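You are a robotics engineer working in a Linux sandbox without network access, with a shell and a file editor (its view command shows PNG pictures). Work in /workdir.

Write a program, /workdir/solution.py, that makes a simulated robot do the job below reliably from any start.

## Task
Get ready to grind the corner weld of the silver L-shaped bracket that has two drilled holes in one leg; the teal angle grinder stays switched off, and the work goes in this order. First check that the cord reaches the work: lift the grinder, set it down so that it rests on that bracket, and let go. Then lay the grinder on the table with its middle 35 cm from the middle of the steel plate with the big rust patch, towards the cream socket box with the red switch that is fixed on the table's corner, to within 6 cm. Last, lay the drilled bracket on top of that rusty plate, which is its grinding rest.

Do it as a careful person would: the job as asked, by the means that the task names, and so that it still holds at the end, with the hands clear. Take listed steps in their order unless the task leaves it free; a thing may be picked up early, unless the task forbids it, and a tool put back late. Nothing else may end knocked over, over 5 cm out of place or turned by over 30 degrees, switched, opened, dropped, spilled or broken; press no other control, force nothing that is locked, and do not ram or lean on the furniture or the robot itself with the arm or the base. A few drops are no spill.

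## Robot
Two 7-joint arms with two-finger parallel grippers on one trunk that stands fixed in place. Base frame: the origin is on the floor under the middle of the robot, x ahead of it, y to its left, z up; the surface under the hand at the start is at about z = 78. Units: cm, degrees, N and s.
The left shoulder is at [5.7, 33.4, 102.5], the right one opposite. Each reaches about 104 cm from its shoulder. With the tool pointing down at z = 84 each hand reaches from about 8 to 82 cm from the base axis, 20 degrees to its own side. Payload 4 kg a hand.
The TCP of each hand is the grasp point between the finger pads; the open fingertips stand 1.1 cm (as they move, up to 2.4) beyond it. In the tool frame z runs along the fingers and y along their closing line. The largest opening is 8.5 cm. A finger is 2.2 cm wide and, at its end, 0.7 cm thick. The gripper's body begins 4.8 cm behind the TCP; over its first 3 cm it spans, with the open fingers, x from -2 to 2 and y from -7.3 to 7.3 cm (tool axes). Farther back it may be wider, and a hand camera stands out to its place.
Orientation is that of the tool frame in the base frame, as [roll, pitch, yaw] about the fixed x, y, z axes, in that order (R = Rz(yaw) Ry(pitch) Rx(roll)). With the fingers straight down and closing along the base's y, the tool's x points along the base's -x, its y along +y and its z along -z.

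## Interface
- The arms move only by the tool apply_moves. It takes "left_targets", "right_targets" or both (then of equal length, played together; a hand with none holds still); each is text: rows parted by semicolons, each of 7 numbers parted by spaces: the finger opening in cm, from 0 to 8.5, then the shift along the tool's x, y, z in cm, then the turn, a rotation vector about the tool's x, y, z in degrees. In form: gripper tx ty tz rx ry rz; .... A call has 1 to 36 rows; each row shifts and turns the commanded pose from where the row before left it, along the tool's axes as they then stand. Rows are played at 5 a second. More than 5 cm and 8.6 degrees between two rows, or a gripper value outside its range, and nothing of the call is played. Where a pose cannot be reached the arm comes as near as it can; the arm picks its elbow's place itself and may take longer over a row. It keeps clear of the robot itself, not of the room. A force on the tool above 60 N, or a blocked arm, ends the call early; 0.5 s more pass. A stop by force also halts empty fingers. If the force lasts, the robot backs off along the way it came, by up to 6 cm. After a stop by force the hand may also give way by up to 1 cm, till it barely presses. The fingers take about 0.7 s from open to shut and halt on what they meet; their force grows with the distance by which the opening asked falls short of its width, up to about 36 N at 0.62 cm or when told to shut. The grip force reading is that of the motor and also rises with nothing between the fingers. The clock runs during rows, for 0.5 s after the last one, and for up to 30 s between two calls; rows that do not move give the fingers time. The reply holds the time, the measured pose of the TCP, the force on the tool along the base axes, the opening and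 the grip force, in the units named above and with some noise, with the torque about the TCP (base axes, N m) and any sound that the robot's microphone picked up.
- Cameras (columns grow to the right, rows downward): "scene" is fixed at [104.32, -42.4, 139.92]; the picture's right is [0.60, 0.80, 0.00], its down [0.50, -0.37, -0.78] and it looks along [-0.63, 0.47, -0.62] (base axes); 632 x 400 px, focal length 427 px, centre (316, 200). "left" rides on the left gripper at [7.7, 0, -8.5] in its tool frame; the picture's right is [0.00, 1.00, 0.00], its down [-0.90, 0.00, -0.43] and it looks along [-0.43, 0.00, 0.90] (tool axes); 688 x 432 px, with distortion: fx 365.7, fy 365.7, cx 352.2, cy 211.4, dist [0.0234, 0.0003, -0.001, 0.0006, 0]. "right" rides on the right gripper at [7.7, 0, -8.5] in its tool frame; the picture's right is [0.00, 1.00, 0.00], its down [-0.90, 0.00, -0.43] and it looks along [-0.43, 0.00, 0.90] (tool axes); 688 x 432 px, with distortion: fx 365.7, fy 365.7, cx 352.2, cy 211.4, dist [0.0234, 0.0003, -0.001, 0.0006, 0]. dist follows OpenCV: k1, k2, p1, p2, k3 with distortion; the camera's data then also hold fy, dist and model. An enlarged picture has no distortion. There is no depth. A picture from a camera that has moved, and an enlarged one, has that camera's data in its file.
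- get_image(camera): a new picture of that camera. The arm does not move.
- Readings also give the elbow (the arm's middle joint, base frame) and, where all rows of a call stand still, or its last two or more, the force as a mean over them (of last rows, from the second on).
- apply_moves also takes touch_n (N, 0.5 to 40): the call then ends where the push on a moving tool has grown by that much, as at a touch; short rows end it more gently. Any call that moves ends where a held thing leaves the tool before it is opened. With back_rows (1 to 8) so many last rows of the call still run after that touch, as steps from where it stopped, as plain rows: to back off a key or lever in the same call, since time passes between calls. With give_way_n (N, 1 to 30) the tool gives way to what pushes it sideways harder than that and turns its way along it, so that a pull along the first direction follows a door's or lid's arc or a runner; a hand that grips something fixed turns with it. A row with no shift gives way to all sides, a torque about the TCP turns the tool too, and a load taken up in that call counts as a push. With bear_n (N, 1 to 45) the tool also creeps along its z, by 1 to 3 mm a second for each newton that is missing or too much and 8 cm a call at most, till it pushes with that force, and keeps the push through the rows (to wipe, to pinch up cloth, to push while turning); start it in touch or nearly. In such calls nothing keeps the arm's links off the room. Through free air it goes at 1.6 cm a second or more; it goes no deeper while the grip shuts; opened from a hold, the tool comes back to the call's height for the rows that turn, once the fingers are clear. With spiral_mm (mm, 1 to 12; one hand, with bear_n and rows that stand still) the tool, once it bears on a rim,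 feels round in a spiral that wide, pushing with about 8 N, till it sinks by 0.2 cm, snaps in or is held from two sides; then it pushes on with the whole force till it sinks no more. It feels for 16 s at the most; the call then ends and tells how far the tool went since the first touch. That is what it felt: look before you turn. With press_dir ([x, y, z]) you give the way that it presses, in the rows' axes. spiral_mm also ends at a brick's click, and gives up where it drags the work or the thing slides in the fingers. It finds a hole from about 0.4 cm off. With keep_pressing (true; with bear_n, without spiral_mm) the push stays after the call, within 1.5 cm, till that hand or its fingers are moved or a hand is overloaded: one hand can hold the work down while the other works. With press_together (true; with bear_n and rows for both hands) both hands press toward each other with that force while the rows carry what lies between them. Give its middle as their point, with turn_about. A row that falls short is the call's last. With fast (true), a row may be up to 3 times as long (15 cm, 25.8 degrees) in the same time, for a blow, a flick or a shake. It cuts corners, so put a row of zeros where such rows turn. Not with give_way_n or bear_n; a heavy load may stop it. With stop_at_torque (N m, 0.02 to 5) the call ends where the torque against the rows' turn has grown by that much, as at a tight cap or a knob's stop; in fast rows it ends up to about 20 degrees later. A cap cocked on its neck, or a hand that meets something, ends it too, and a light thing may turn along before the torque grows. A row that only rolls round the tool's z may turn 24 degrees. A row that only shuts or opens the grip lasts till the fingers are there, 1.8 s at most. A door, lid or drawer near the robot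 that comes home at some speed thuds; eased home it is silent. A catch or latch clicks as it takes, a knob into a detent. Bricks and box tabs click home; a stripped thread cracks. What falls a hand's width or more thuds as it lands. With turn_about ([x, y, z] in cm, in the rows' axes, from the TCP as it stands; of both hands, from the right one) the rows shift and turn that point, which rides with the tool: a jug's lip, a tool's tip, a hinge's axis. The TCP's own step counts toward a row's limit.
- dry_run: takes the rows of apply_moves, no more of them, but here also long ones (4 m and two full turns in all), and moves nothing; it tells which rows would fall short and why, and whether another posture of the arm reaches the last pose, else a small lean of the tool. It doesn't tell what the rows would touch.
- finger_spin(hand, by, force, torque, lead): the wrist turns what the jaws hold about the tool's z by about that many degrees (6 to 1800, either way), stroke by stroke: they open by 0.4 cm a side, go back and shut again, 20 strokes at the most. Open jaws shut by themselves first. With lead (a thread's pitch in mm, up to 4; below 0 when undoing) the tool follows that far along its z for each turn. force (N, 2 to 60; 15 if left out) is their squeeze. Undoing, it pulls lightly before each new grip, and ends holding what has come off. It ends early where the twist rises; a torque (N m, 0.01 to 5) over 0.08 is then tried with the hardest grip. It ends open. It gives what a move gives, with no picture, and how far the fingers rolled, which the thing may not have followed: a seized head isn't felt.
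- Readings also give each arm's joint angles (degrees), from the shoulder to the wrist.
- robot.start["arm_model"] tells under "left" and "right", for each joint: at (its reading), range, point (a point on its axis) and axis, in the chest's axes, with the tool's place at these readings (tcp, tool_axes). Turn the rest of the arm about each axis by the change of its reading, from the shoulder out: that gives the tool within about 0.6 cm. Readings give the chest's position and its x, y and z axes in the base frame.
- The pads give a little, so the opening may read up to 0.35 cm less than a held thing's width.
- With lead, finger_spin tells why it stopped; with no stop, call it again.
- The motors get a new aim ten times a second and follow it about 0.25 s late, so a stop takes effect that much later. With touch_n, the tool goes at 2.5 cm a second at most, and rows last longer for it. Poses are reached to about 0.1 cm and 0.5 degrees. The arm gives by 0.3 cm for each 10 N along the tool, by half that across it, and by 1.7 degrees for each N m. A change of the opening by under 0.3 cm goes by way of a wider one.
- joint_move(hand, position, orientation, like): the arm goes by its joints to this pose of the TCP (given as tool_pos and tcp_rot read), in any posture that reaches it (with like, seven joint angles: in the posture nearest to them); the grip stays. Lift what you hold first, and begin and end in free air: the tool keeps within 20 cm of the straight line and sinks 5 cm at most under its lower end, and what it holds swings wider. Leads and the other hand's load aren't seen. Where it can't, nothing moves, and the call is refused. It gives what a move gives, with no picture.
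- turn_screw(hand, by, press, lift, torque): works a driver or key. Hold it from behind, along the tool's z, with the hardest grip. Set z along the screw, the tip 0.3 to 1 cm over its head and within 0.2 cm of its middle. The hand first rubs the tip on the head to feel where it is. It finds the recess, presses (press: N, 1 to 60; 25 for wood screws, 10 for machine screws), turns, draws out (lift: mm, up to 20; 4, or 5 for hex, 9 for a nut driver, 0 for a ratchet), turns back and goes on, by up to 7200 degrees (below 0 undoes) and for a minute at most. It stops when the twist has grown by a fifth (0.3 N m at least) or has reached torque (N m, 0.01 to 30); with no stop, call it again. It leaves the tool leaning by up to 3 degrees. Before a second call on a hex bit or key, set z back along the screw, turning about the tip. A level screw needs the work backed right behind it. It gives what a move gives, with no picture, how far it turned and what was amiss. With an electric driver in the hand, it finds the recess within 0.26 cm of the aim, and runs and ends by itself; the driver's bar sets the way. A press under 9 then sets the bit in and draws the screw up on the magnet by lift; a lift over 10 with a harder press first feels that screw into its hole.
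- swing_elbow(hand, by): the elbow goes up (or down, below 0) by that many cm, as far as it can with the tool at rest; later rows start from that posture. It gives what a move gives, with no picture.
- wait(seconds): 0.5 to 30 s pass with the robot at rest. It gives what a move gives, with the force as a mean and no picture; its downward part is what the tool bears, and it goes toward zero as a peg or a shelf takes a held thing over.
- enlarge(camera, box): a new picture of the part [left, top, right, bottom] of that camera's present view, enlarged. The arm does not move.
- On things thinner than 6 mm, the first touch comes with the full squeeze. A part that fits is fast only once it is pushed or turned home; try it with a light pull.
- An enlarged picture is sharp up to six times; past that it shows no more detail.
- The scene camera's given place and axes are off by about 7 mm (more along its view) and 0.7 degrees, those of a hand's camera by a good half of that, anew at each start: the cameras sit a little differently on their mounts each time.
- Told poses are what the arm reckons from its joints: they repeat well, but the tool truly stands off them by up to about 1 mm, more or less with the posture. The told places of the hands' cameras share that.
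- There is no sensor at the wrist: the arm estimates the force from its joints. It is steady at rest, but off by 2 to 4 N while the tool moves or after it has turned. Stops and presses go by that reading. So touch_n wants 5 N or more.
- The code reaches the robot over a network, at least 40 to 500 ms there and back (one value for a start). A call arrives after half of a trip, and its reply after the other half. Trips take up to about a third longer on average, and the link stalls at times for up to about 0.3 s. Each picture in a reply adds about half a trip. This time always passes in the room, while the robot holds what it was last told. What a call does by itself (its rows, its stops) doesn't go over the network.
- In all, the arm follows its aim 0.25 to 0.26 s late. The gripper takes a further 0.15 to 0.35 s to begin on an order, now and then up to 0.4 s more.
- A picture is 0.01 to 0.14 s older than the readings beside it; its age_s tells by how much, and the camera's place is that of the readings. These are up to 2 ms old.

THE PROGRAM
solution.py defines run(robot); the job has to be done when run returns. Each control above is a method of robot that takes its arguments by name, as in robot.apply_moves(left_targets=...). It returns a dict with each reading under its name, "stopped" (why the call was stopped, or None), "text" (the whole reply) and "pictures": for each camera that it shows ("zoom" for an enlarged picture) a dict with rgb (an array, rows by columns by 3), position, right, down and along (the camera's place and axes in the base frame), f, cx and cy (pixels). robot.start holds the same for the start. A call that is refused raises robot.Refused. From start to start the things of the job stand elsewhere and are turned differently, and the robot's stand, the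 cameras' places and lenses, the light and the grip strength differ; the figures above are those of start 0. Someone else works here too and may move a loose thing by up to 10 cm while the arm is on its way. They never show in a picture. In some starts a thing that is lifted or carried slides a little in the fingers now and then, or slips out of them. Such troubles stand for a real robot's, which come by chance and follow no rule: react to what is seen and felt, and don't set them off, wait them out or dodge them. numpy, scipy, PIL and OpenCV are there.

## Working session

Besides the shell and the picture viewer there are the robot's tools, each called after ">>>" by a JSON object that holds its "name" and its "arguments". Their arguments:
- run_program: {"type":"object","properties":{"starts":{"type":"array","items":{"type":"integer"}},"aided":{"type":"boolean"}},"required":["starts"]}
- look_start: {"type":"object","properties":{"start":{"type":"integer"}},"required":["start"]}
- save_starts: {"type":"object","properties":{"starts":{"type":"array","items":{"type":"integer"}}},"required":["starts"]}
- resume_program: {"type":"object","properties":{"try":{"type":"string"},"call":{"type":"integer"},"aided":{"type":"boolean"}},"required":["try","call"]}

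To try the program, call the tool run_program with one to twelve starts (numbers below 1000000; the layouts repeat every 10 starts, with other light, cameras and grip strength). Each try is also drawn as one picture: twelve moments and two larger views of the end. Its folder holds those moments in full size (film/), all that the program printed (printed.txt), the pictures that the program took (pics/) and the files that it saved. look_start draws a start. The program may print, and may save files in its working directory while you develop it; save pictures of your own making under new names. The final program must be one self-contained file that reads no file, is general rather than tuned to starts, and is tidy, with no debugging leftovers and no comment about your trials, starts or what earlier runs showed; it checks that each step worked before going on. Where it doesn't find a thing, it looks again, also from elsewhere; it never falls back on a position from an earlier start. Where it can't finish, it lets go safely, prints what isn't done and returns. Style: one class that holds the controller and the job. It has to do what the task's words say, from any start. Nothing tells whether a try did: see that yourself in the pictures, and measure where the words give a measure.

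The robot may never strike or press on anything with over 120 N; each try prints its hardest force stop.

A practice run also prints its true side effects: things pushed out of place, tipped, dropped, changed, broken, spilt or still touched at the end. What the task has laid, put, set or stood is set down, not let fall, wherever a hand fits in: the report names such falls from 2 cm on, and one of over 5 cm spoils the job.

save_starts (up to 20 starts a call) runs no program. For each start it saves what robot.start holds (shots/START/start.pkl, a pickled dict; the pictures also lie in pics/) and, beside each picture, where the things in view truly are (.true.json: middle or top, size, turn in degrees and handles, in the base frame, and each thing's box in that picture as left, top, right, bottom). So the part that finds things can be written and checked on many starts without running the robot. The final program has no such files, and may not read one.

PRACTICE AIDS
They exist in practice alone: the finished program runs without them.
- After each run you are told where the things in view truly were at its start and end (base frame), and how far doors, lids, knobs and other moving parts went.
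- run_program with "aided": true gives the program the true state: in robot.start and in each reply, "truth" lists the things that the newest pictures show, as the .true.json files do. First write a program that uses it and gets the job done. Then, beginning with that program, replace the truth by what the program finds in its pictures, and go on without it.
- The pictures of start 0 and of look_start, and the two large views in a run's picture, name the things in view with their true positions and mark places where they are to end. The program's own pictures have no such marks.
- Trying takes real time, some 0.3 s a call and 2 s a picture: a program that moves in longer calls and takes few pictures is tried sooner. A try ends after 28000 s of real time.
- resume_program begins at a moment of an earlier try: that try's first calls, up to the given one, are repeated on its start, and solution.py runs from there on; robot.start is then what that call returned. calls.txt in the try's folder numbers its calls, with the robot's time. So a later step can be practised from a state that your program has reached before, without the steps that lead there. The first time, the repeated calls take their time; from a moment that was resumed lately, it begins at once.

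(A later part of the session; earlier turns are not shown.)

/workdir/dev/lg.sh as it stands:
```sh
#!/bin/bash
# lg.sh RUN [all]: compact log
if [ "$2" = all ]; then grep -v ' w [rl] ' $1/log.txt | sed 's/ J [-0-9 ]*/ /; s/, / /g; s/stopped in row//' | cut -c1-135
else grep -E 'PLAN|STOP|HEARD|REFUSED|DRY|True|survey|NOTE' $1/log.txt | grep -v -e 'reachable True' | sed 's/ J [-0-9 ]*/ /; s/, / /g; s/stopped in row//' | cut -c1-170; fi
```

```bash
cd /workdir; cat src/c_find.py
```

```text
    # ---- finding things

    @staticmethod
    def make_shapes():
        """The things in their frames: x runs to the grinder's head, and from the bracket's corner along its long leg."""
        def block(*spans):
            return np.array(list(product(*spans)), float)

        def barrel(*sections):
            across, up = np.sign(ring.T) * np.abs(ring.T) ** 0.55
            return np.vstack([np.stack([x - 0.04 * h * up, w * across, 3.33 + 0.04 * x + h * up], 1)
                              for x, w, h in sections])

        ring = Job.unit(np.arange(0.0, 360.0, 7.5))
        disc = 5.72 * ring @ [[1, 0, 0.05], [0, 1, 0]] + [11.4, 0, 8.95]
        teal, steel = ((-0.3, -0.6, 0.2), (4.0, 0.52, 0.5)), ((-0.45, -0.16, 0.15), (8.0, 0.14, 0.18))
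        return {
            "grinder": [Part(disc, (-0.43, -0.14, 0.16), (0.55, 0.16, 0.16), True),
                        Part(barrel((-5.0, 2.92, 2.7), (4.4, 2.92, 2.7)), *teal, True),
                        Part(barrel((-11.8, 1.3, 1.3), (-11.2, 2.4, 2.4), (-9.0, 2.78, 2.75), (-5.0, 2.92, 2.7)),
                             (-0.7, -0.34, 0.17), (2.0, 0.32, 0.4), True),
                        Part(barrel((4.4, 3.1, 3.1), (5.7, 3.73, 3.55), (8.5, 3.73, 3.55)), *teal, True),
                        Part(barrel((8.5, 3.8, 3.5), (14.5, 2.5, 2.5)), None, None, False)],
            "bracket": [Part(block((0.05, 24.9), (0.11, 2.39), (2.45,)), *steel, True),
                        Part(block((0.11, 2.39), (2.39, 19.1), (2.45,)), *steel, True)],
            "plate": [Part(block((-5, 5), (-3.5, 3.5), (0.8,)), (-0.7, 0.39, -0.23), (1.0, 0.22, 0.2), False),
                      Part(block((-8, 8), (-6, 6), (0, 0.8)), (-0.85, 0.0, 0.05), (0.8, 0.3, 0.3), True)],
            "box": [Part(block((-2, 2), (3.1, 5.5), (6.6,)), (-1.0, 0.88, -0.03), (1.5, 0.5, 0.25), False),
                    Part(block((-2.5, 2.5), (-6.6, -2.2), (8.3,)), (-1.7, -0.04, 0.05), (1.0, 0.2, 0.2), False),
                    Part(block((-4.4, 4.4), (-8.8, 8.8), (6.3,)), (0.25, -0.07, 0.06), (0.7, 0.15, 0.18), True)]}

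    def unlike(self, picture, pixels, part):
        """How unlike the part's colour the picture is at these pixels, from 0 to 1."""
        return np.minimum(self.length((self.sample(self.colours(picture), pixels) - part.colour) / part.spread), 1.0)

    def candidates(self, name, pictures, area, height, count, least=0.06):
        """The poses at which the thing's top view matches the pictures' colours best."""
        scale, half, maps = 2.0, 58, []
        parts = [part for part in self.shapes[name] if part.colour]
        for part in parts:
            grid = self.plane(area, scale, height + np.percentile(part.points[:, 2], 60))
            total, weight = 0.0, 1e-9
            for picture in pictures:
                pixels = self.project(picture, grid)
                worth = self.sample(picture["clear"], pixels) * (50 / self.length(grid - picture["position"])) ** 4
                total, weight = total + worth * (1 - self.unlike(picture, pixels, part)), weight + worth
            maps.append((total / weight).astype(np.float32))
        best, turn = np.zeros_like(maps[0]), np.zeros_like(maps[0])
        for heading in range(0, 180 if name == "plate" else 360, 5):
            label = np.zeros((2 * half + 1, 2 * half + 1), np.uint8)
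            for k, part in reversed(list(enumerate(parts, 1))):
                corners = self.placed(part.points, np.array([0, 0, 0, heading, 0, 0]))[:, :2] * scale + half
                cv2.fillConvexPoly(label, cv2.convexHull(np.round(corners * 16).astype(np.int32)), k, shift=4)
            score = 0.0
            for k, likeness in enumerate(maps, 1):
                inside = (label == k).astype(np.float32)
                around = cv2.dilate(inside, np.ones((7, 7), np.uint8)) * (label != k) * (label == 0 if part.sharp else 1)
                kernel = inside / inside.sum() - around / max(around.sum(), 1)
                score += cv2.filter2D(likeness, -1, kernel, borderType=cv2.BORDER_CONSTANT)
            turn, best = np.where(score > best, heading, turn), np.maximum(score, best)
        poses = []
        for _ in range(count):
            _, top, _, (column, row) = cv2.minMaxLoc(best)
            if top > least * len(parts):
                poses.append(np.array([*grid[row, column, :2], height, turn[row, column], 0, 0], float))
                self.tops = getattr(self, 'tops', []) + [top / len(parts)]  #DEV
            cv2.circle(best, (column, row), 7, 0, -1)
        return poses

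    def outline(self, name, pose, picture, cover):
        """For each sharp part, points of its outline that are in view, with their outward directions in the picture."""
        parts = self.shapes[name]
        flat = [self.project(picture, self.placed(part.points, pose)).astype(np.float32) for part in parts]
        covers = [self.project(picture, solid).astype(np.float32) for solid in cover]
        for k, part in enumerate(parts):
            on_top = part.points[:, 2].min() > max(p.points[:, 2].max() for p in parts if p is not part)
            if not part.sharp or flat[k].min() <= -1e4 or on_top and self.tipped(pose):
                continue
            order, points, outward = cv2.convexHull(flat[k], returnPoints=False)[:, 0], [], []
            for a, b in zip(order, np.roll(order, -1)):
                count, side = int(self.length(part.points[b] - part.points[a]) / 0.6 + 0.4), flat[k][b] - flat[k][a]
                points += [part.points[a] + (i + 0.5) / count * (part.points[b] - part.points[a]) for i in range(count)]
                outward += [np.array([side[1], -side[0]]) / self.length(side)] * count
            points, outward = np.array(points), np.array(outward)
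            clear = picture["clear"].copy()
            for other in covers + ([] if on_top else flat[:k] + flat[k + 1:]):
                cv2.fillConvexPoly(clear, cv2.convexHull(other.astype(np.int32)), 0)
            shown = self.sample(clear, self.project(picture, self.placed(points, pose)) + 3 * outward) > 0.99
            if shown.any():
                yield part, points[shown], outward[shown]

    def edges(self, name, pose, picture, reach, cover):
        """Where the picture shows the thing's outline, sought within reach of where this pose puts it."""
        steps = np.arange(-13, 14)
        for part, points, outward in self.outline(name, pose, picture, cover):
            spots = self.placed(points, pose)
            pixels, size = self.project(picture, spots), picture["lens"][0, 0] / self.length(spots - picture["position"])
            stride = np.maximum(reach * size / 10, 0.5)[:, None] * outward
            lines = pixels[:, None] + steps[:, None] * stride[:, None]
            along = (0.2 * size[:, None] * outward[:, ::-1] * [1, -1])[:, None]
            profile = np.mean([self.unlike(picture, lines + shift * along, part) for shift in (-1, 0, 1)], 0)
            rise = ndimage.correlate1d(profile, np.array([-1, -2, -2, 0, 2, 2, 1]) / 5, axis=1)
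            rise *= ndimage.minimum_filter1d(self.sample(picture["clear"], lines), 5, axis=1) * (1 - (steps / 16) ** 2)
            peak = 3 + rise[:, 3:-3].argmax(1)
            before, top, after = (rise[np.arange(len(peak)), peak + i] for i in (-1, 0, 1))
            offset = steps[peak] + np.clip((after - before) / np.maximum(2 * (2 * top - before - after), 1e-6), -1, 1)
            blur, trust = 0.002 * picture["lens"][0, 0] + 0.45, np.clip(top / 0.2, 0, 1)
            yield picture, points, outward, pixels + offset[:, None] * stride, blur, trust

    def refine(self, name, pose, pictures, freedom=FLAT, reaches=(2.0, 1.2, 0.7, 0.45)):
        """Fit the pose to the outline; gives it, the share of the outline that agrees, and the length seen."""
        start, share, seen = pose, 0.0, 0.0
        cover = [solid for n in STACK[STACK.index(name) + 1:] if n in self.where for solid in self.solids(n, self.where[n])]
        for reach in reaches:
            found = [edge for picture in pictures for edge in self.edges(name, pose, picture, reach, cover)]
            if not found:
                return pose, 0.0, 0.0
            trust = np.concatenate([edge[5] for edge in found])

            def gaps(guess):
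                return np.hstack([((self.project(picture, self.placed(points, guess)) - pixels) * outward).sum(1) / blur
                                  for picture, points, outward, pixels, blur, _ in found])

            def misfit(guess):
                gap = gaps(guess)
                return np.append(0.35 * trust * gap / np.hypot(1, gap / (6 * reach)), (guess - start) / freedom)

            pose = least_squares(misfit, pose, x_scale=freedom, max_nfev=15).x
            share, seen = np.mean((np.abs(gaps(pose)) < 2.2) & (trust > 0.45)), 0.6 * len(trust)
        return pose, share, seen

    def holes(self, pose, picture):
        """How dark the second darkest round spot on a bracket's short leg is; 0 if the picture can't tell."""
        along, across = np.meshgrid(np.arange(4.0, 18.6, 0.1), np.arange(0.85, 1.7, 0.1))
        spots = self.placed(np.column_stack([across.ravel(), along.ravel(), np.full(along.size, 2.5)]), pose)
        pixels = self.project(picture, spots).reshape(*along.shape, 2)
        ray = spots.mean(0) - picture["position"]
        if self.sample(picture["clear"], pixels).min() < 0.99 or -ray[2] * picture["lens"][0, 0] / (ray @ ray) < 4.5:
            return 0.0
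        light = np.exp(self.sample(self.colours(picture), pixels)[..., 0])
        dip = (1 - light[:, 8:-8] / np.minimum(light[:, :-16], light[:, 16:])).max(0)
        return dip[np.abs(np.arange(len(dip)) - dip.argmax()) > 25].max()

    def map_table(self, pictures):
        """The table's extent and the clutter on it, by the cm. Bare table looks the same from two sides."""
        def local(image):
            return cv2.GaussianBlur(image, (0, 0), 4.5)

        def patches(mask, least):
            labels, _ = ndimage.label(mask)
            return mask & (np.bincount(labels.ravel())[labels] >= least)

        views, agreement, darkest = [], 0.0, 9.0
        for picture in pictures:
            grey, valid = self.from_above(picture, 4.0)
            grey = np.log((grey + np.float32(8)) / self.white[picture["camera"]][1])
            marks = np.tanh((cv2.GaussianBlur(grey, (0, 0), 0.9) - cv2.GaussianBlur(grey, (0, 0), 2.5)) / 0.02)
            rays = (self.plane(AREA, 4.0, self.table) - picture["position"]).astype(np.float32)
            views.append((marks, np.sqrt(local(marks ** 2)) + 0.03, valid, rays[..., :2] / rays[..., 2:]))
            darkest = np.minimum(darkest, np.where(valid & (self.length(views[-1][3]) < 0.8), grey, 9.0))
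        for (a, size_a, valid_a, slant_a), (b, size_b, valid_b, slant_b) in combinations(views, 2):
            apart = valid_a & valid_b & (self.length(slant_a - slant_b) > 0.4)
            agreement = np.maximum(agreement, apart * local(a * b) / (size_a * size_b))
        bare = agreement[::4, ::4] > 0.72
        wide = patches(ndimage.binary_opening(bare, iterations=3), 250)
        if not wide.any():
            raise RuntimeError("the table top was not found")
        extent = np.zeros(bare.shape, np.uint8)
        cv2.fillConvexPoly(extent, cv2.convexHull(cv2.findNonZero(wide.astype(np.uint8))), 1)
        cord = ndimage.binary_dilation(darkest < -1.25, iterations=10)[::4, ::4]
        clutter = ndimage.binary_opening(~bare & ~cord, np.ones((2, 2)))
        for name, margin in (("grinder", 5), ("bracket", 3), ("plate", 3)):
            clutter &= ~ndimage.binary_dilation(self.footprint(name, self.where[name]), iterations=margin)
        self.extent, self.clutter = extent > 0, ndimage.binary_dilation(patches(clutter, 14))

    def solids(self, name, pose):
        return [self.placed(part.points, pose) for part in self.shapes[name]]

    def footprint(self, name, pose):
        mask = np.zeros(self.plane(AREA, 1, 0.0).shape[:2], np.uint8)
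        for solid in self.solids(name, pose):
            cv2.fillConvexPoly(mask, cv2.convexHull(np.round(solid[:, :2] - AREA[:2]).astype(np.int32)), 1)
        return mask > 0

    def look(self, *cameras):
        return [self.develop(camera, self.robot.get_image(camera=camera)["pictures"][camera])
                for camera in cameras or self.mount]

    @staticmethod
    def tipped(pose):
        return abs(pose[5]) > 45

    def rolled(self, pose, roll):
        """The grinder at the same place on the table, turned to this angle about its length."""
        middle = self.placed(GRINDER_MIDDLE, pose)
        middle[2] = self.table + np.interp(abs(roll), (0, 40, ON_ITS_SIDE), (3.3, 4.1, 3.85))
        turned = np.array([0, 0, 0, pose[3], 0, roll])
        turned[:3] = middle - self.placed(GRINDER_MIDDLE, turned)
        return turned

    def find(self, name, pictures, within=None, freedom=LOOSE):
        """Update where a thing is, seeking it within so many cm of its last place, or everywhere."""
        def merit(fit):
            return (fit[1] - 0.4) * np.sqrt(fit[2])

        if name == "plate":
            freedom = FLAT
        if within:
            last = self.where[name]
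            fits, guesses = [self.refine(name, last, pictures, freedom)], []
            if fits[0][1] < 0.8 or fits[0][2] < 50:
                area = (*(last[:2] - within - 25), *(last[:2] + within + 25))
                guesses = [guess for height in np.arange(self.table, max(last[2], self.table) + 1.2, 2.3)
                           for guess in self.candidates(name, pictures, area, height, 2)
                           if self.length(guess[:2] - last[:2]) < within]
        else:
            fits, guesses = [], [guess for guess in self.candidates(name, pictures, AREA, self.table, 4)
                                 if name != "bracket" or self.drilled(guess, pictures)]
        fits = sorted(fits + [self.refine(name, guess, pictures, freedom) for guess in guesses], key=merit, reverse=True)
        if name == "grinder" and fits and fits[0][1] < 0.85:
            fits += [self.refine(name, self.rolled(fit[0], side * ON_ITS_SIDE), pictures, freedom)
                     for fit in fits[:2] for side in (-1, 1)]
        pose, share, seen = max(fits, key=merit, default=(None, 0.0, 0.0))
        self.dev_found(name, fits, pose, pictures)  #DEV
        if share < 0.6 or seen < 25:
            return False
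        self.where[name] = pose
        return True

    def stays(self, name, pictures, freedom=LOOSE):
        """Whether the pictures leave the thing's noted pose standing; where they show another, that is noted."""
        noted = self.where[name]
        _, share, seen = self.refine(name, noted, pictures, SNUG, (0.7, 0.45))
        self.dev('  stays', name, share, seen)  #DEV
        if share > 0.7 or seen < 15:
            return True
        if not self.find(name, pictures, 18, freedom):
            return share > 0.4
        if self.apart(name, noted, self.where[name]) > 1.2:
            self.dev('NOTE changed', name, self.where[name] - noted)  #DEV
            return False
        self.where[name] = noted
        return True

    def observe(self, name):
        """Measure one thing afresh, and the others where they have moved."""
        pictures = self.look()
        for other in sorted(STACK[::-1], key=name.__ne__):
            if other == name or not self.stays(other, pictures):
                self.locate(other, pictures)

    def drilled(self, guess, pictures):
        pose = self.refine("bracket", guess, pictures)[0]
        return max(self.holes(pose, picture) for picture in pictures) > 0.16

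    def locate(self, name, pictures):
        """Find a thing in these pictures, else with both arms out of the way, else all over the table."""
        if self.find(name, pictures, 22):
            return
        for hand in HANDS:
            self.park(hand)
        if not (self.find(name, self.look(), 22) or self.find(name, self.sweep(0.0)) or self.find(name, self.sweep(1.0))):
            raise RuntimeError("the %s was not found again" % name)

    def sweep(self, variant):
        """Pictures of the whole table from both hands; each variant looks from other places."""
        pictures = []
        for hand in sorted(HANDS, key=self.parked):
            for view in VIEWS:
                self.travel(hand, self.sided(hand, view + variant * np.array([3, 6, -5, -15, 3, 0])))
                pictures += self.look(hand)
            self.park(hand)
        return pictures + self.look()

    def survey(self):
        pictures = [self.develop(camera, raw) for camera, raw in self.robot.start["pictures"].items() if camera in HANDS]
        for variant in (0.0, 1.0, -0.8):
            pictures = pictures[-6:] + self.sweep(variant)
            self.calibrate(pictures)
            self.balance(pictures)
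            missing = [name for name in STACK[::-1] if not self.find(name, pictures)]
            boxes = self.candidates("box", pictures, AREA, self.table, 1, least=0.24)
            if boxes and not missing:
                break
        else:
            raise RuntimeError("not found: the " + ", the ".join(missing or ["socket box"]))
        self.box = boxes[0][:2]
        self.map_table(pictures)
        for guess in self.candidates("bracket", pictures, AREA, self.table, 4):
            if self.length(guess[:2] - self.where["bracket"][:2]) > 5 and self.refine("bracket", guess, pictures)[1] > 0.6:
                self.clutter |= self.footprint("bracket", guess)
        self.dev_survey()  #DEV
```

```bash
cd /workdir; cat src/f_job.py
```

```text
    # ---- handling

    def lying(self, place, height=0.0):
        return np.array([place[0], place[1], self.table + height, place[2], 0.0, 0.0])

    def apart(self, name, one, two):
        """How far any point of a thing is from itself between two poses."""
        return max(self.length(a - b).max() for a, b in zip(self.solids(name, one), self.solids(name, two)))

    def grasp_pose(self, name, grip):
        """Where to take the thing; a tilt or height too small to be real is left out."""
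        pose = self.where[name]
        tool = self.tool_at(pose, np.array(grip.pose))
        if abs(pose[4]) < 3 and abs(pose[5]) < 5:
            tool[3:] = np.add(grip.pose[3:], [pose[3], 0, 0])
            if tool[2] < self.table + grip.pose[2] + 0.5:
                tool[2] = self.table + grip.pose[2]
        return tool

    def holds(self, hand, grip):
        return abs(self.state[hand + "_gripper_width"] - grip.width) < 0.55

    def reach_for(self, name, hand, grip):
        """Bring the open hand just over the thing; tells whether all is still where the plan has it."""
        planned = dict(self.where)
        self.park(OTHER[hand])
        if not self.travel(hand, self.above(hand, self.backed(self.grasp_pose(name, grip), 12))):
            return False
        self.observe(name)
        if any(self.apart(n, planned[n], self.where[n]) > 2 for n in STACK) or self.parked(hand):
            return False
        self.opening[hand] = grip.opening
        self.move(hand, [self.backed(self.grasp_pose(name, grip), 12)])
        seen = self.where[name]
        pose, share, _ = self.refine(name, seen, self.look(hand), FLAT, (1.0, 0.6, 0.4))
        self.dev_found(name, [(pose, share, _)], pose, [])  #DEV
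        if share < 0.55 or self.apart(name, seen, pose) > 1.2:
            self.move(hand, [self.above(hand, self.pose(hand))])
            self.observe(name)
            return False
        self.where[name] = pose
        return True

    def grasp(self, name, hand, grip):
        """Close on the thing from just over it; tells whether it sits in the hand as meant."""
        target = self.grasp_pose(name, grip)
        self.move(hand, [self.backed(target, 9)], 1.0)
        self.move(hand, [target], 0.4, touch_n=8)
        if self.length(self.pose(hand)[:3] - target[:3]) > 0.8 or not self.stays(name, self.look(OTHER[hand], "scene")):
            return False
        self.fingers(hand, 0.0)
        return self.holds(hand, grip)

    def slide(self, name, hand, grip, places):
        """Draw the thing along the table, where the arm reaches too far to bear its weight."""
        here = self.raised(self.pose(hand), 0.25 * grip.lifts)
        hold = self.hold_on(self.where[name], hand)
        path = [self.tool_at(self.lying(place), hold) for place in places[1:]]
        for pose in path:
            pose[[2, 4, 5]] = here[[2, 4, 5]]
        done = self.move(hand, path, 0.8, 3.0, touch_n=32) and self.holds(hand, grip)
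        self.follow(name, hand, hold)
        return done

    def follow(self, name, hand, hold):
        """Note where the thing is if the hand still has this hold on it."""
        place, axes = self.frame(hand)
        turn = axes @ self.axes(hold).T
        self.where[name] = np.array([*(place - turn @ hold[:3]), *Rotation.from_matrix(turn).as_euler("ZYX", degrees=True)])

    def moved_along(self, pose, before, after):
        """The pose that keeps its place beside a thing that has shifted on the table."""
        turn, (x, y) = after[3] - before[3], pose[:2] - before[:2]
        return np.array([*self.carried(np.array([*after[:2], turn]), x, y), pose[2], pose[3] + turn, 0.0, 0.0])

    def hover(self, name, hand, grip, places, landmark):
        """Lift the thing and take it low over the table to the last place, watching its seat in the hand and the landmark.

        Where either has changed too much, it ends over bare table instead and says so.
        """
        droop = 3.0 if name == "grinder" else 0.0
        meant = hold = self.raised(grip.pose, 0, -droop)
        crowded, end = self.crowding(name, places, 1.0)[0] > 0, len(places) - 1
        heights = np.where(ndimage.binary_dilation(crowded), HIGH_CARRY, LOW_CARRY)
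        poses = [self.lying(place, height) for place, height in zip(places, heights)]
        last_bare = np.maximum.accumulate(np.where(crowded, 0, np.arange(len(places))))
        onto_landmark = (self.footprint(name, poses[end]) & self.footprint(landmark, self.where[landmark])).any()
        done, at = self.move(hand, [self.raised(self.pose(hand), 1.4, -0.7 * droop)], 0.3), -1
        for stop in sorted({0, last_bare[end], end}):
            path = [self.tool_at(pose, hold) for pose in poses[at + 1:stop + 1]]
            done, at = done and self.move(hand, path, 1.5 if stop else 0.5, 4.0) and self.holds(hand, grip), stop
            self.follow(name, hand, hold)
            if not done:
                return False
            pictures = self.look(OTHER[hand], "scene") if name == "grinder" else self.look()
            noted = dict(self.where)
            if not self.stays(name, pictures):
                hold, slid = self.hold_on(self.where[name], hand), self.apart(name, noted[name], self.where[name])
                firm = self.length(hold[:3] - meant[:3]) < 1.6 and np.abs(self.wrap(hold[3:] - meant[3:])).max() < 10
                done = 0 < slid < 6 and (firm or stop == end and onto_landmark)
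            if not self.stays(landmark, pictures, FLAT):
                if onto_landmark:
                    poses[end] = self.moved_along(poses[end], noted[landmark], self.where[landmark])
                done = done and 0 < self.apart(landmark, noted[landmark], self.where[landmark]) < 5
            self.dev('hold', hold - meant, '' if done else 'NOTE abort')  #DEV
            if not done:
                break
        if done:
            done = self.move(hand, [self.raised(self.tool_at(poses[end], hold), 0, droop)], 0.5, 2.0)
        elif last_bare[at] < at:
            self.move(hand, [self.tool_at(pose, hold) for pose in poses[last_bare[at]:at][::-1]], 1.5, 4.0)
        self.follow(name, hand, hold)
        return done

    def carry(self, name, hand, grip, places, landmark):
        """Carry the thing along the places; whatever happens, it is then lowered till it touches."""
        try:
            done = self.hover(name, hand, grip, places, landmark)
        finally:
            here, hold = self.pose(hand), self.hold_on(self.where[name], hand)
            if self.state[hand + "_gripper_width"] > 0.7 * grip.width:
                lowest = self.raised(here, self.table + grip.pose[2] - 0.8 - here[2])
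                self.move(hand, [lowest], 0.25, touch_n=5 + 0.7 * WEIGHT[name])
                self.follow(name, hand, hold)
        return done and self.holds(hand, grip)

    def let_go(self, hand, grip):
        """Give the thing's weight over to what it lies on, open and withdraw."""
        for _ in range(16):
            if self.opening[hand] > 0 or self.pose(hand)[2] < self.table + grip.pose[2] - 0.4:
                break
            self.state = self.robot.wait(seconds=0.5)
            if self.state[hand + "_contact_force"][2] > -5:
                break
            self.move(hand, [self.raised(self.pose(hand), -0.25)])
        self.fingers(hand, grip.opening)
        self.withdraw(hand, grip)

    def withdraw(self, hand, grip):
        """Step back, as the disc's rim can hook on the open gripper, and rise while feeling that nothing comes along."""
        low = self.pose(hand)
        for _ in range(3):
            low[:2] -= 1.1 * grip.lifts * self.unit(low[3])
            self.move(hand, [low], 0.5)
            if self.move(hand, [self.backed(low, 4)], 0.4, touch_n=8):
                break
            self.move(hand, [low], 0.5)
        self.move(hand, [self.backed(low, 11)], 1.2)
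        self.opening[hand] = OPEN
        self.move(hand, [self.above(hand, self.backed(low, 11))])

    def set_upright(self):
        """Roll a grinder that has tipped on its side back, holding its body by the edges."""
        pose = self.where["grinder"]
        side, place = np.sign(pose[5]), self.rolled(pose, 0.0)[[0, 1, 3]]
        ways = product(HANDS, GRIPS["grinder"][1:])
        hand, grip = min(ways, key=lambda way: self.effort("grinder", place, *way, False)[1])
        from_middle = self.raised(grip.pose, 0.8 - GRINDER_MIDDLE[2])
        aslant = self.tool_at(np.array([*GRINDER_MIDDLE, 0, 0, -45 * side]), from_middle)
        grip = grip._replace(pose=tuple(aslant), width=6.5)
        if self.reach_for("grinder", hand, grip):
            if self.grasp("grinder", hand, grip):
                pose, path = self.where["grinder"], []
                for roll in np.linspace(pose[5], 10 * side, 6)[1:]:
                    path.append(self.tool_at(self.rolled(pose, roll), aslant))
                    path[-1][:2] += 3.6 * np.radians(pose[5] - roll) * self.unit(pose[3] + 90)
                self.move(hand, path, 0.5, 3.0, touch_n=32)
                self.follow("grinder", hand, aslant)
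            self.let_go(hand, grip)
            self.observe("grinder")

    def bring(self, name, landmark, goals, achieved):
        """Move a thing, leg by leg, until it has been set down and the pictures show that it has got there."""
        shunned, settled = {}, True
        for _ in range(16):
            if settled and achieved():
                return
            if name == "grinder" and self.tipped(self.where[name]):
                self.set_upright()
                continue
            hand, grip, stretches = self.plan(name, goals(), shunned)
            before, done = self.where[name], False
            path = [self.tool_at(self.lying(place, aloft * HIGH_CARRY), np.array(grip.pose))
                    for aloft, places in stretches for place in places]
            if self.reach_for(name, hand, grip) and (self.reachable(hand, path) or shunned.get((hand, grip), 0) > 20):
                try:
                    if self.grasp(name, hand, grip):
                        settled = done = all(self.carry(name, hand, grip, places, landmark) if aloft
                                             else self.slide(name, hand, grip, places) for aloft, places in stretches)
                finally:
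                    self.let_go(hand, grip)
                self.observe(name)
            if not done: self.dev('NOTE leg failed')  #DEV
            if not done and self.apart(name, before, self.where[name]) < 2.5:
                shunned[hand, grip] = 2 * shunned.get((hand, grip), 0) + 10
        if not achieved():
            raise RuntimeError("the %s did not get to its place" % name)

    # ---- the job

    def across_bracket(self):
        """The grinder bridges the bracket's corner, its flange on one leg and its tail on the other."""
        goals, flange, tail = [], 6.9, -8.1
        for legs, (crossing, extra) in product(((0, 1), (1, 0)), ((46, 3), (54, 0), (63, 6))):
            rests = (flange - tail) * self.unit(crossing)[:, None] * np.eye(3)[list(legs)] + [1.25, 1.25, 0]
            front, back = self.placed(rests, self.where["bracket"])[:, :2]
            heading = self.bearing(front - back)
            goals.append((self.lying([*(front - flange * self.unit(heading)), heading], 2.5), extra))
        return goals

    def grinder_rests(self):
        pose = self.where["grinder"]
        ends = self.placed(np.array([[-9.0, 0, 0], [7.5, 0, 0]]), pose)[:, 2] - self.table
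        return ends.min() > 1.5 and any(self.apart("grinder", pose, goal) < 5 for goal, _ in self.across_bracket())

    def spot(self):
        plate = self.where["plate"][:2]
        return plate + 35.0 * self.unit(self.bearing(self.box - plate))

    def at_spot(self):
        places = np.array([[*self.spot(), heading] for heading in range(0, 360, 10)], float)
        crowded, overhang = self.crowding("grinder", places)
        return [(self.lying(place), extra) for place, extra in zip(places, 6 * crowded + 10 * overhang)]

    def grinder_laid(self, tolerance=2.5):
        pose = self.where["grinder"]
        middle = self.placed(GRINDER_MIDDLE, pose)
        return self.length(middle[:2] - self.spot()) < tolerance and middle[2] < self.table + 4.3 and not self.tipped(pose)

    def on_plate(self):
        """Corner on corner, both legs lie on the plate and the bracket's weight falls well between them."""
        plate = self.where["plate"]
        places = np.array([[*plate[:2], plate[3] + turn] for turn in (0, 90, 180, 270)])
        places[:, :2] = [self.carried(place, *corner) for place, corner in zip(places, [(-8.8, -6.8), (-6.8, -8.8)] * 2)]
        clutter = ndimage.binary_dilation(self.clutter | self.footprint("grinder", self.where["grinder"]), iterations=3)
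        poses = [self.lying(place, 0.8) for place in places]
        return [(pose, extra + 5 * (clutter & self.footprint("bracket", pose)).sum())
                for pose, extra in zip(poses, (0, 15, 0, 15))]

    def bracket_laid(self):
        return any(self.apart("bracket", self.where["bracket"], goal) < 1.3 for goal, _ in self.on_plate())

    def lay_out(self):
        """Lay the grinder aside, then the bracket on the plate, and again if either is no longer right afterwards."""
        for _ in range(4):
            self.bring("grinder", "plate", self.at_spot, self.grinder_laid)
            self.bring("bracket", "plate", self.on_plate, lambda: self.bracket_laid() or not self.grinder_laid(4.0))
            for hand in HANDS:
                self.park(hand)
            self.observe("bracket")
            if self.grinder_laid(4.0) and self.bracket_laid():
                return
        raise RuntimeError("things did not stay where they were laid")

    def run(self):
        cord_checked = False
        try:
            self.survey()
            self.bring("grinder", "bracket", self.across_bracket, self.grinder_rests)
            self.state = self.robot.wait(seconds=2.0)
            cord_checked = True
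            self.lay_out()
        except Exception as trouble:
            steps = {"rest the grinder on the drilled bracket": cord_checked,
                     "lay the grinder 35 cm from the plate": cord_checked and self.grinder_laid(4.0),
                     "lay the bracket on the plate": cord_checked and self.bracket_laid()}
            undone = "; ".join(step for step, done in steps.items() if not done)
            print("Stopped: %s. Not done: %s." % (trouble, undone or "the last check"))
        else:
            print("The job is done.")
```

```bash
cd /workdir; dev/lg.sh runs/029_start503 all | head -150
```

```text
#1 15.0 j r 37.03 -30.03 116.96 149.9 -15.2 F 1 -2 -2 w 8.53 0 
#3 19.6 j r 55.01 -19.99 116.03 89.9 -32.1 F 0 1 0 w 8.53 0 
#5 25.4 j r 64.98 -26.0 114.03 10.4 -34.8 F 2 1 2 w 8.53 0 
#7 28.6 j r 67.99 -47.05 116.04 -19.7 -49.8 F 1 1 1 w 8.53 0 
#9 34.0 j r 46.01 -48.02 115.99 9.9 -24.8 F 2 -1 1 w 8.53 0 
#11 39.3 j r 40.0 -47.02 114.03 61.6 -64.9 F 0 0 -1 w 8.53 0 
#12 41.6 j l 37.0 29.99 117.03 -149.9 -14.7 F 1 1 -1 w 8.53 0 
#14 45.9 j l 54.98 19.97 115.97 -90.0 -32.2 F 4 2 1 w 8.53 0 
#16 51.8 j l 64.97 26.01 113.98 -10.1 -35.1 F 3 -1 -1 w 8.53 0 
#18 54.9 j l 67.97 46.98 116.01 19.7 -49.8 F 4 1 -1 w 8.53 0 
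#20 60.4 j l 45.99 48.06 116.01 -9.9 -24.9 F 5 -1 -1 w 8.53 0 
#22 65.7 j l 40.0 47.01 114.01 -62.2 -64.8 F 4 3 1 w 8.53 0 
  find grinder [70.06 -28.12 78.01 56.35 0.07 -0.43] 0.93/461 0.92/462 0.92/461 0.16/430
  find bracket [49.53 21.03 78.07 186.59 0.25 -0.57] 0.96/621
  find plate [61.91 14.55 78.06 89.93 -0.0 0.0] 0.97/508 0.94/507 0.52/492 0.40/481
survey 78.06 [101.5 -63.0] [77.82 -16.62] 0.03 82
PLAN grinder 96.37 r0s>[61 -28 56] r0A>[46 -4 341] | l0A>[44 13 -37]
#26 100.8 j r 70.38 -27.61 102.01 56.2 -35.9 F 1 -1 0 w 8.53 0 
  find grinder [70.03 -28.15 78.04 56.38 0.19 -0.29] 0.94/213
  stays bracket 0.98 169.2
  stays plate 0.98 141.0
#30 104.2 a r 70.34 -27.7 91.23 56.4 -36.1 F 2 -1 -1 w 8.53 0 
  find grinder [70.07 -28.14 78.04 56.38 0.19 -0.29] 0.90/55
#33 106.7 a r 71.34 -26.22 88.69 56.9 -36.0 F -1 -1 -1 w 8.53 0 
#34 112.1 a r 74.26 -21.82 81.42 56.3 -36.0 F 3 -1 3 w 8.53 0 
  stays grinder 0.93 49.8
#37 115.3 a r 74.3 -21.88 81.48 56.2 -35.9 F 2 1 3 w 7.6 40 
#38 119.7 a r 65.35 -21.81 81.5 56.6 -35.9 F 0 0 -5 w 7.6 40 
#39 121.5 a r 65.43 -21.74 82.41 55.7 -35.4 F -1 1 -18 w 7.6 40 
#40 123.2 a r 65.15 -21.84 84.34 56.3 -31.8 F -2 2 -18 w 7.6 39 
  stays grinder 0.85 55.8
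  stays bracket 0.97 166.2
hold [0.0 0.0 0.0 0.0 0.0 0.0] 
#43 131.2 a r 53.28 -6.67 84.03 -18.1 -33.1 F 0 0 -18 w 7.6 40 
  stays grinder 1.0 58.2
  stays bracket 0.97 166.8
hold [0.0 0.0 0.0 0.0 0.0 0.0] 
#46 133.5 a r 53.25 -6.53 83.87 -18.5 -36.1 F -1 1 -18 w 7.6 40 
#47 137.2 a r 53.21 -6.5 81.63 -18.8 -34.2 F 0 1 -12 w 7.6 40 STOP  13 (right hand): the forc 
#49 139.5 a r 53.18 -6.55 81.53 -19.0 -34.2 F 3 0 -6 w 7.6 40 
#51 142.0 a r 53.15 -6.52 81.55 -18.8 -34.6 F -1 1 0 w 7.6 40 
#53 146.6 a r 52.96 -6.53 81.6 -18.7 -33.8 F 0 1 1 w 8.53 0 
#54 148.0 a r 52.46 -6.32 81.23 -18.7 -35.7 F 5 -1 5 w 8.53 0 
#55 151.9 a r 49.6 -5.2 84.69 -18.6 -34.2 F -2 0 0 w 8.53 0 
#56 153.9 a r 46.08 -4.26 90.73 -18.9 -33.9 F 1 -1 0 w 8.53 0 
#57 155.7 a r 46.21 -4.32 102.13 -18.7 -33.4 F -3 0 -2 w 8.53 0 
  find grinder [45.45 -3.97 78.15 -17.97 0.4 -0.04] 0.93/217
  stays bracket 0.97 180.6
  stays plate 0.96 172.8
PLAN grinder 43.08 l0A>[44 13 -37]
#61 167.3 j r 39.99 -47.03 114.09 62.8 -65.0 F -2 -2 -5 w 8.53 0 
#62 177.3 j l 45.99 -4.11 102.07 -18.0 -35.9 F 4 0 -1 w 8.53 0 
  find grinder [45.45 -4.21 78.08 -18.11 0.14 -0.5] 0.94/214
  stays bracket 0.97 190.8
  stays plate 1.0 159.6
#66 180.8 a l 46.02 -4.34 91.13 -18.0 -35.9 F 3 2 0 w 8.53 0 
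  find grinder [45.48 -4.22 78.08 -18.27 0.14 -0.5] 0.91/52
#69 183.0 a l 47.6 -4.98 88.79 -18.7 -36.2 F 4 0 0 w 8.53 0 
#70 188.4 a l 52.66 -6.66 81.54 -18.1 -36.0 F -1 0 0 w 8.53 0 
  stays grinder 0.99 51.6
#73 191.3 a l 52.68 -6.56 81.53 -18.2 -36.1 F 0 3 1 w 7.6 40 
#74 193.2 a l 52.69 -6.61 82.9 -17.9 -34.6 F -2 0 -19 w 7.6 39 
#75 195.8 a l 52.8 -6.24 86.65 -17.6 -31.9 F -1 0 -15 w 6.96 35 
#76 199.0 a l 52.84 -6.4 86.08 -17.6 -32.7 F -1 3 0 w 6.64 39 STOP  12 (left hand): the force 
#78 202.2 a l 52.72 -6.33 86.08 -17.7 -32.3 F -1 1 1 w 8.53 0 
#79 203.7 a l 51.67 -6.06 86.02 -17.7 -32.3 F -1 0 0 w 8.53 0 
#80 206.7 a l 49.65 -5.22 89.49 -17.7 -32.3 F 0 0 -1 w 8.53 0 
#81 208.7 a l 46.09 -4.18 95.41 -17.7 -32.3 F -2 0 -2 w 8.53 0 
#82 210.1 a l 46.03 -4.24 102.04 -17.6 -32.2 F -2 0 1 w 8.53 0 
  find grinder [47.26 -4.75 78.07 -17.58 0.1 0.18] 0.94/224
  stays bracket 0.95 198.6
  stays plate 0.99 161.4
NOTE leg failed
PLAN grinder 53.43 l0A>[43 14 -29]
#86 214.0 j l 47.77 -4.96 102.03 -17.6 -35.7 F 2 0 1 w 8.53 0 
  find grinder [47.26 -4.78 78.06 -17.63 0.11 -0.16] 0.94/214
  stays bracket 0.96 182.4
  stays plate 0.99 161.4
#90 217.4 a l 47.85 -4.85 91.25 -17.6 -36.2 F 0 -2 -1 w 8.53 0 
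  find grinder [47.32 -4.8 78.06 -17.74 0.11 -0.16] 0.94/52
#93 219.9 a l 49.58 -5.58 88.62 -17.7 -36.2 F -1 -2 0 w 8.53 0 
#94 225.3 a l 54.56 -7.15 81.4 -17.5 -35.8 F 0 1 1 w 8.53 0 
  stays grinder 0.99 52.2
#97 228.5 a l 54.58 -7.07 81.46 -18.0 -35.7 F 0 2 4 w 7.6 40 
#98 230.3 a l 54.68 -7.17 82.29 -17.9 -35.0 F -1 2 -19 w 7.6 40 
#99 231.9 a l 54.44 -6.94 84.17 -17.4 -32.8 F 0 2 -20 w 7.6 39 
  stays grinder 0.96 56.4
  stays bracket 0.99 121.2
hold [0.0 0.0 0.0 0.0 0.0 0.0] 
#102 234.7 a l 51.52 -5.18 87.47 -25.3 -31.6 F 2 0 -18 w 7.6 40 
  stays grinder 0.99 60.0
  stays bracket 0.96 112.8
hold [0.0 0.0 0.0 0.0 0.0 0.0] 
#105 239.5 a l 50.27 10.49 87.81 -29.9 -32.2 F -1 3 -23 w 7.6 40 
  stays grinder 0.95 52.2
  stays bracket 0.93 100.8
hold [0.0 0.0 0.0 0.0 0.0 0.0] 
#108 242.0 a l 50.22 10.67 87.09 -29.3 -37.2 F -1 1 -17 w 7.6 40 
#109 245.8 a l 49.83 10.57 84.21 -29.6 -34.8 F 0 0 -9 w 7.6 39 STOP  15 (left hand): the force 
#111 248.1 a l 49.87 10.5 84.17 -29.8 -35.4 F 3 -1 -8 w 7.6 40 
#113 250.3 a l 49.85 10.55 84.16 -29.7 -35.5 F 2 -1 -1 w 7.6 40 
#115 254.5 a l 49.81 10.73 84.23 -29.3 -34.4 F 1 1 2 w 8.53 0 
#116 255.9 a l 49.23 10.91 83.89 -29.4 -37.1 F 5 -2 4 w 8.53 0 
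#117 259.1 a l 46.57 12.54 87.26 -29.4 -34.6 F 0 0 -1 w 8.53 0 
#118 261.8 a l 43.37 14.12 93.32 -28.9 -34.3 F 1 1 -1 w 8.53 0 
#119 265.6 a l 43.41 14.26 102.07 -29.2 -34.2 F -1 2 0 w 8.53 0 
  find grinder [43.42 14.3 80.69 -28.88 -0.07 0.53] 0.91/210
  stays bracket 0.95 109.8
  stays plate 0.96 133.8
PLAN grinder 98.65 l0A>[43 -4 -29] | r0A>[61 -19 -29] r0s>[78 -17 330]
#124 279.3 j l 43.86 14.01 102.04 -28.8 -36.2 F 0 1 0 w 8.53 0 
  find grinder [43.36 14.27 80.69 -28.8 0.03 0.36] 0.91/205
  stays bracket 0.95 108.0
  stays plate 0.96 133.2
#128 282.4 a l 43.75 14.05 93.79 -29.0 -35.9 F 0 4 1 w 8.53 0 
  find grinder [43.41 14.25 80.69 -28.86 0.03 0.36] 0.86/52
#131 284.8 a l 45.46 13.12 91.36 -28.5 -35.8 F -1 1 0 w 8.53 0 
#132 290.2 a l 50.13 10.55 84.16 -28.8 -36.1 F -2 0 0 w 8.53 0 
  stays grinder 0.92 51.0
#135 293.1 a l 50.15 10.64 84.18 -29.1 -36.1 F 1 4 2 w 7.6 40 
#136 294.9 a l 50.02 10.45 85.63 -28.7 -35.0 F 2 0 -18 w 7.6 39 
#137 297.1 a l 50.42 10.7 88.26 -28.9 -32.6 F 1 1 5 w 7.37 36 
  stays grinder 0.06 53.4
  find grinder [43.11 10.88 82.87 330.19 -2.37 -75.85] 0.56/85 0.46/88 0.40/102 0.30/86 0.28/69 0.25/84 0.23/87 0.22/93 0.16/88 0.85/36
NOTE changed grinder [-0.64 -3.51 -2.05 359.31 -2.76 -75.51]
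  stays plate 0.97 83.4
hold [-0.95 -4.12 1.22 2.83 -0.02 75.52] NOTE abort
#140 306.4 a l 50.31 10.81 88.29 -28.4 -32.6 F -3 4 -12 w 7.31 38 STOP  6 (left hand): the force  
#142 308.6 a l 50.34 10.8 88.29 -28.3 -32.6 F -5 3 -8 w 7.31 36 
#144 310.9 a l 50.35 10.83 88.26 -28.2 -32.7 F -7 3 -4 w 7.31 37 
#146 314.8 a l 50.31 10.83 88.43 -28.3 -32.9 F 2 0 -1 w 8.53 0 
#147 316.2 a l 49.53 11.29 87.76 -28.3 -32.9 F -1 -1 -1 w 8.53 0 
#148 319.4 a l 47.56 12.44 91.78 -28.3 -32.9 F 2 2 0 w 8.53 0 
#149 321.3 a l 44.14 14.43 97.73 -28.3 -33.0 F 2 2 0 w 8.53 0 
#150 322.5 a l 44.28 14.48 102.05 -29.1 -32.9 F -1 1 -1 w 8.53 0 
  find grinder [43.32 10.46 83.14 -28.12 -1.68 -76.63] 0.85/124
  stays bracket 0.9 115.8
  stays plate 0.9 126.6
NOTE leg failed
#154 330.6 j l 39.95 46.98 114.04 -61.5 -64.8 F 1 3 -2 w 8.53 0 
#155 342.6 j r 37.9 18.93 102.07 -29.3 -33.9 F -1 1 2 w 8.53 0 
  find grinder [43.3 10.42 83.33 -28.11 -1.27 -79.25] 0.84/133 0.85/133 0.73/158
  stays bracket 0.9 142.2
  stays plate 0.86 120.0
#159 346.6 a r 38.51 20.58 98.11 -19.7 -32.7 F 0 0 2 w 8.53 0 
  find grinder [43.16 10.49 83.33 -28.46 -1.27 -79.25] 0.79/48
#161 348.1 a r 38.5 20.51 97.9 -19.7 -32.7 F -1 0 1 w 8.53 0 
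#162 352.7 a r 40.19 17.76 91.58 -13.8 -30.5 F -1 2 1 w 8.53 0 
#163 354.1 a r 40.46 17.52 90.87 -13.4 -30.3 F 1 1 0 w 8.53 0 
#164 355.6 a r 40.44 17.52 90.87 -13.4 -30.3 F 0 1 0 w 8.53 0 
```

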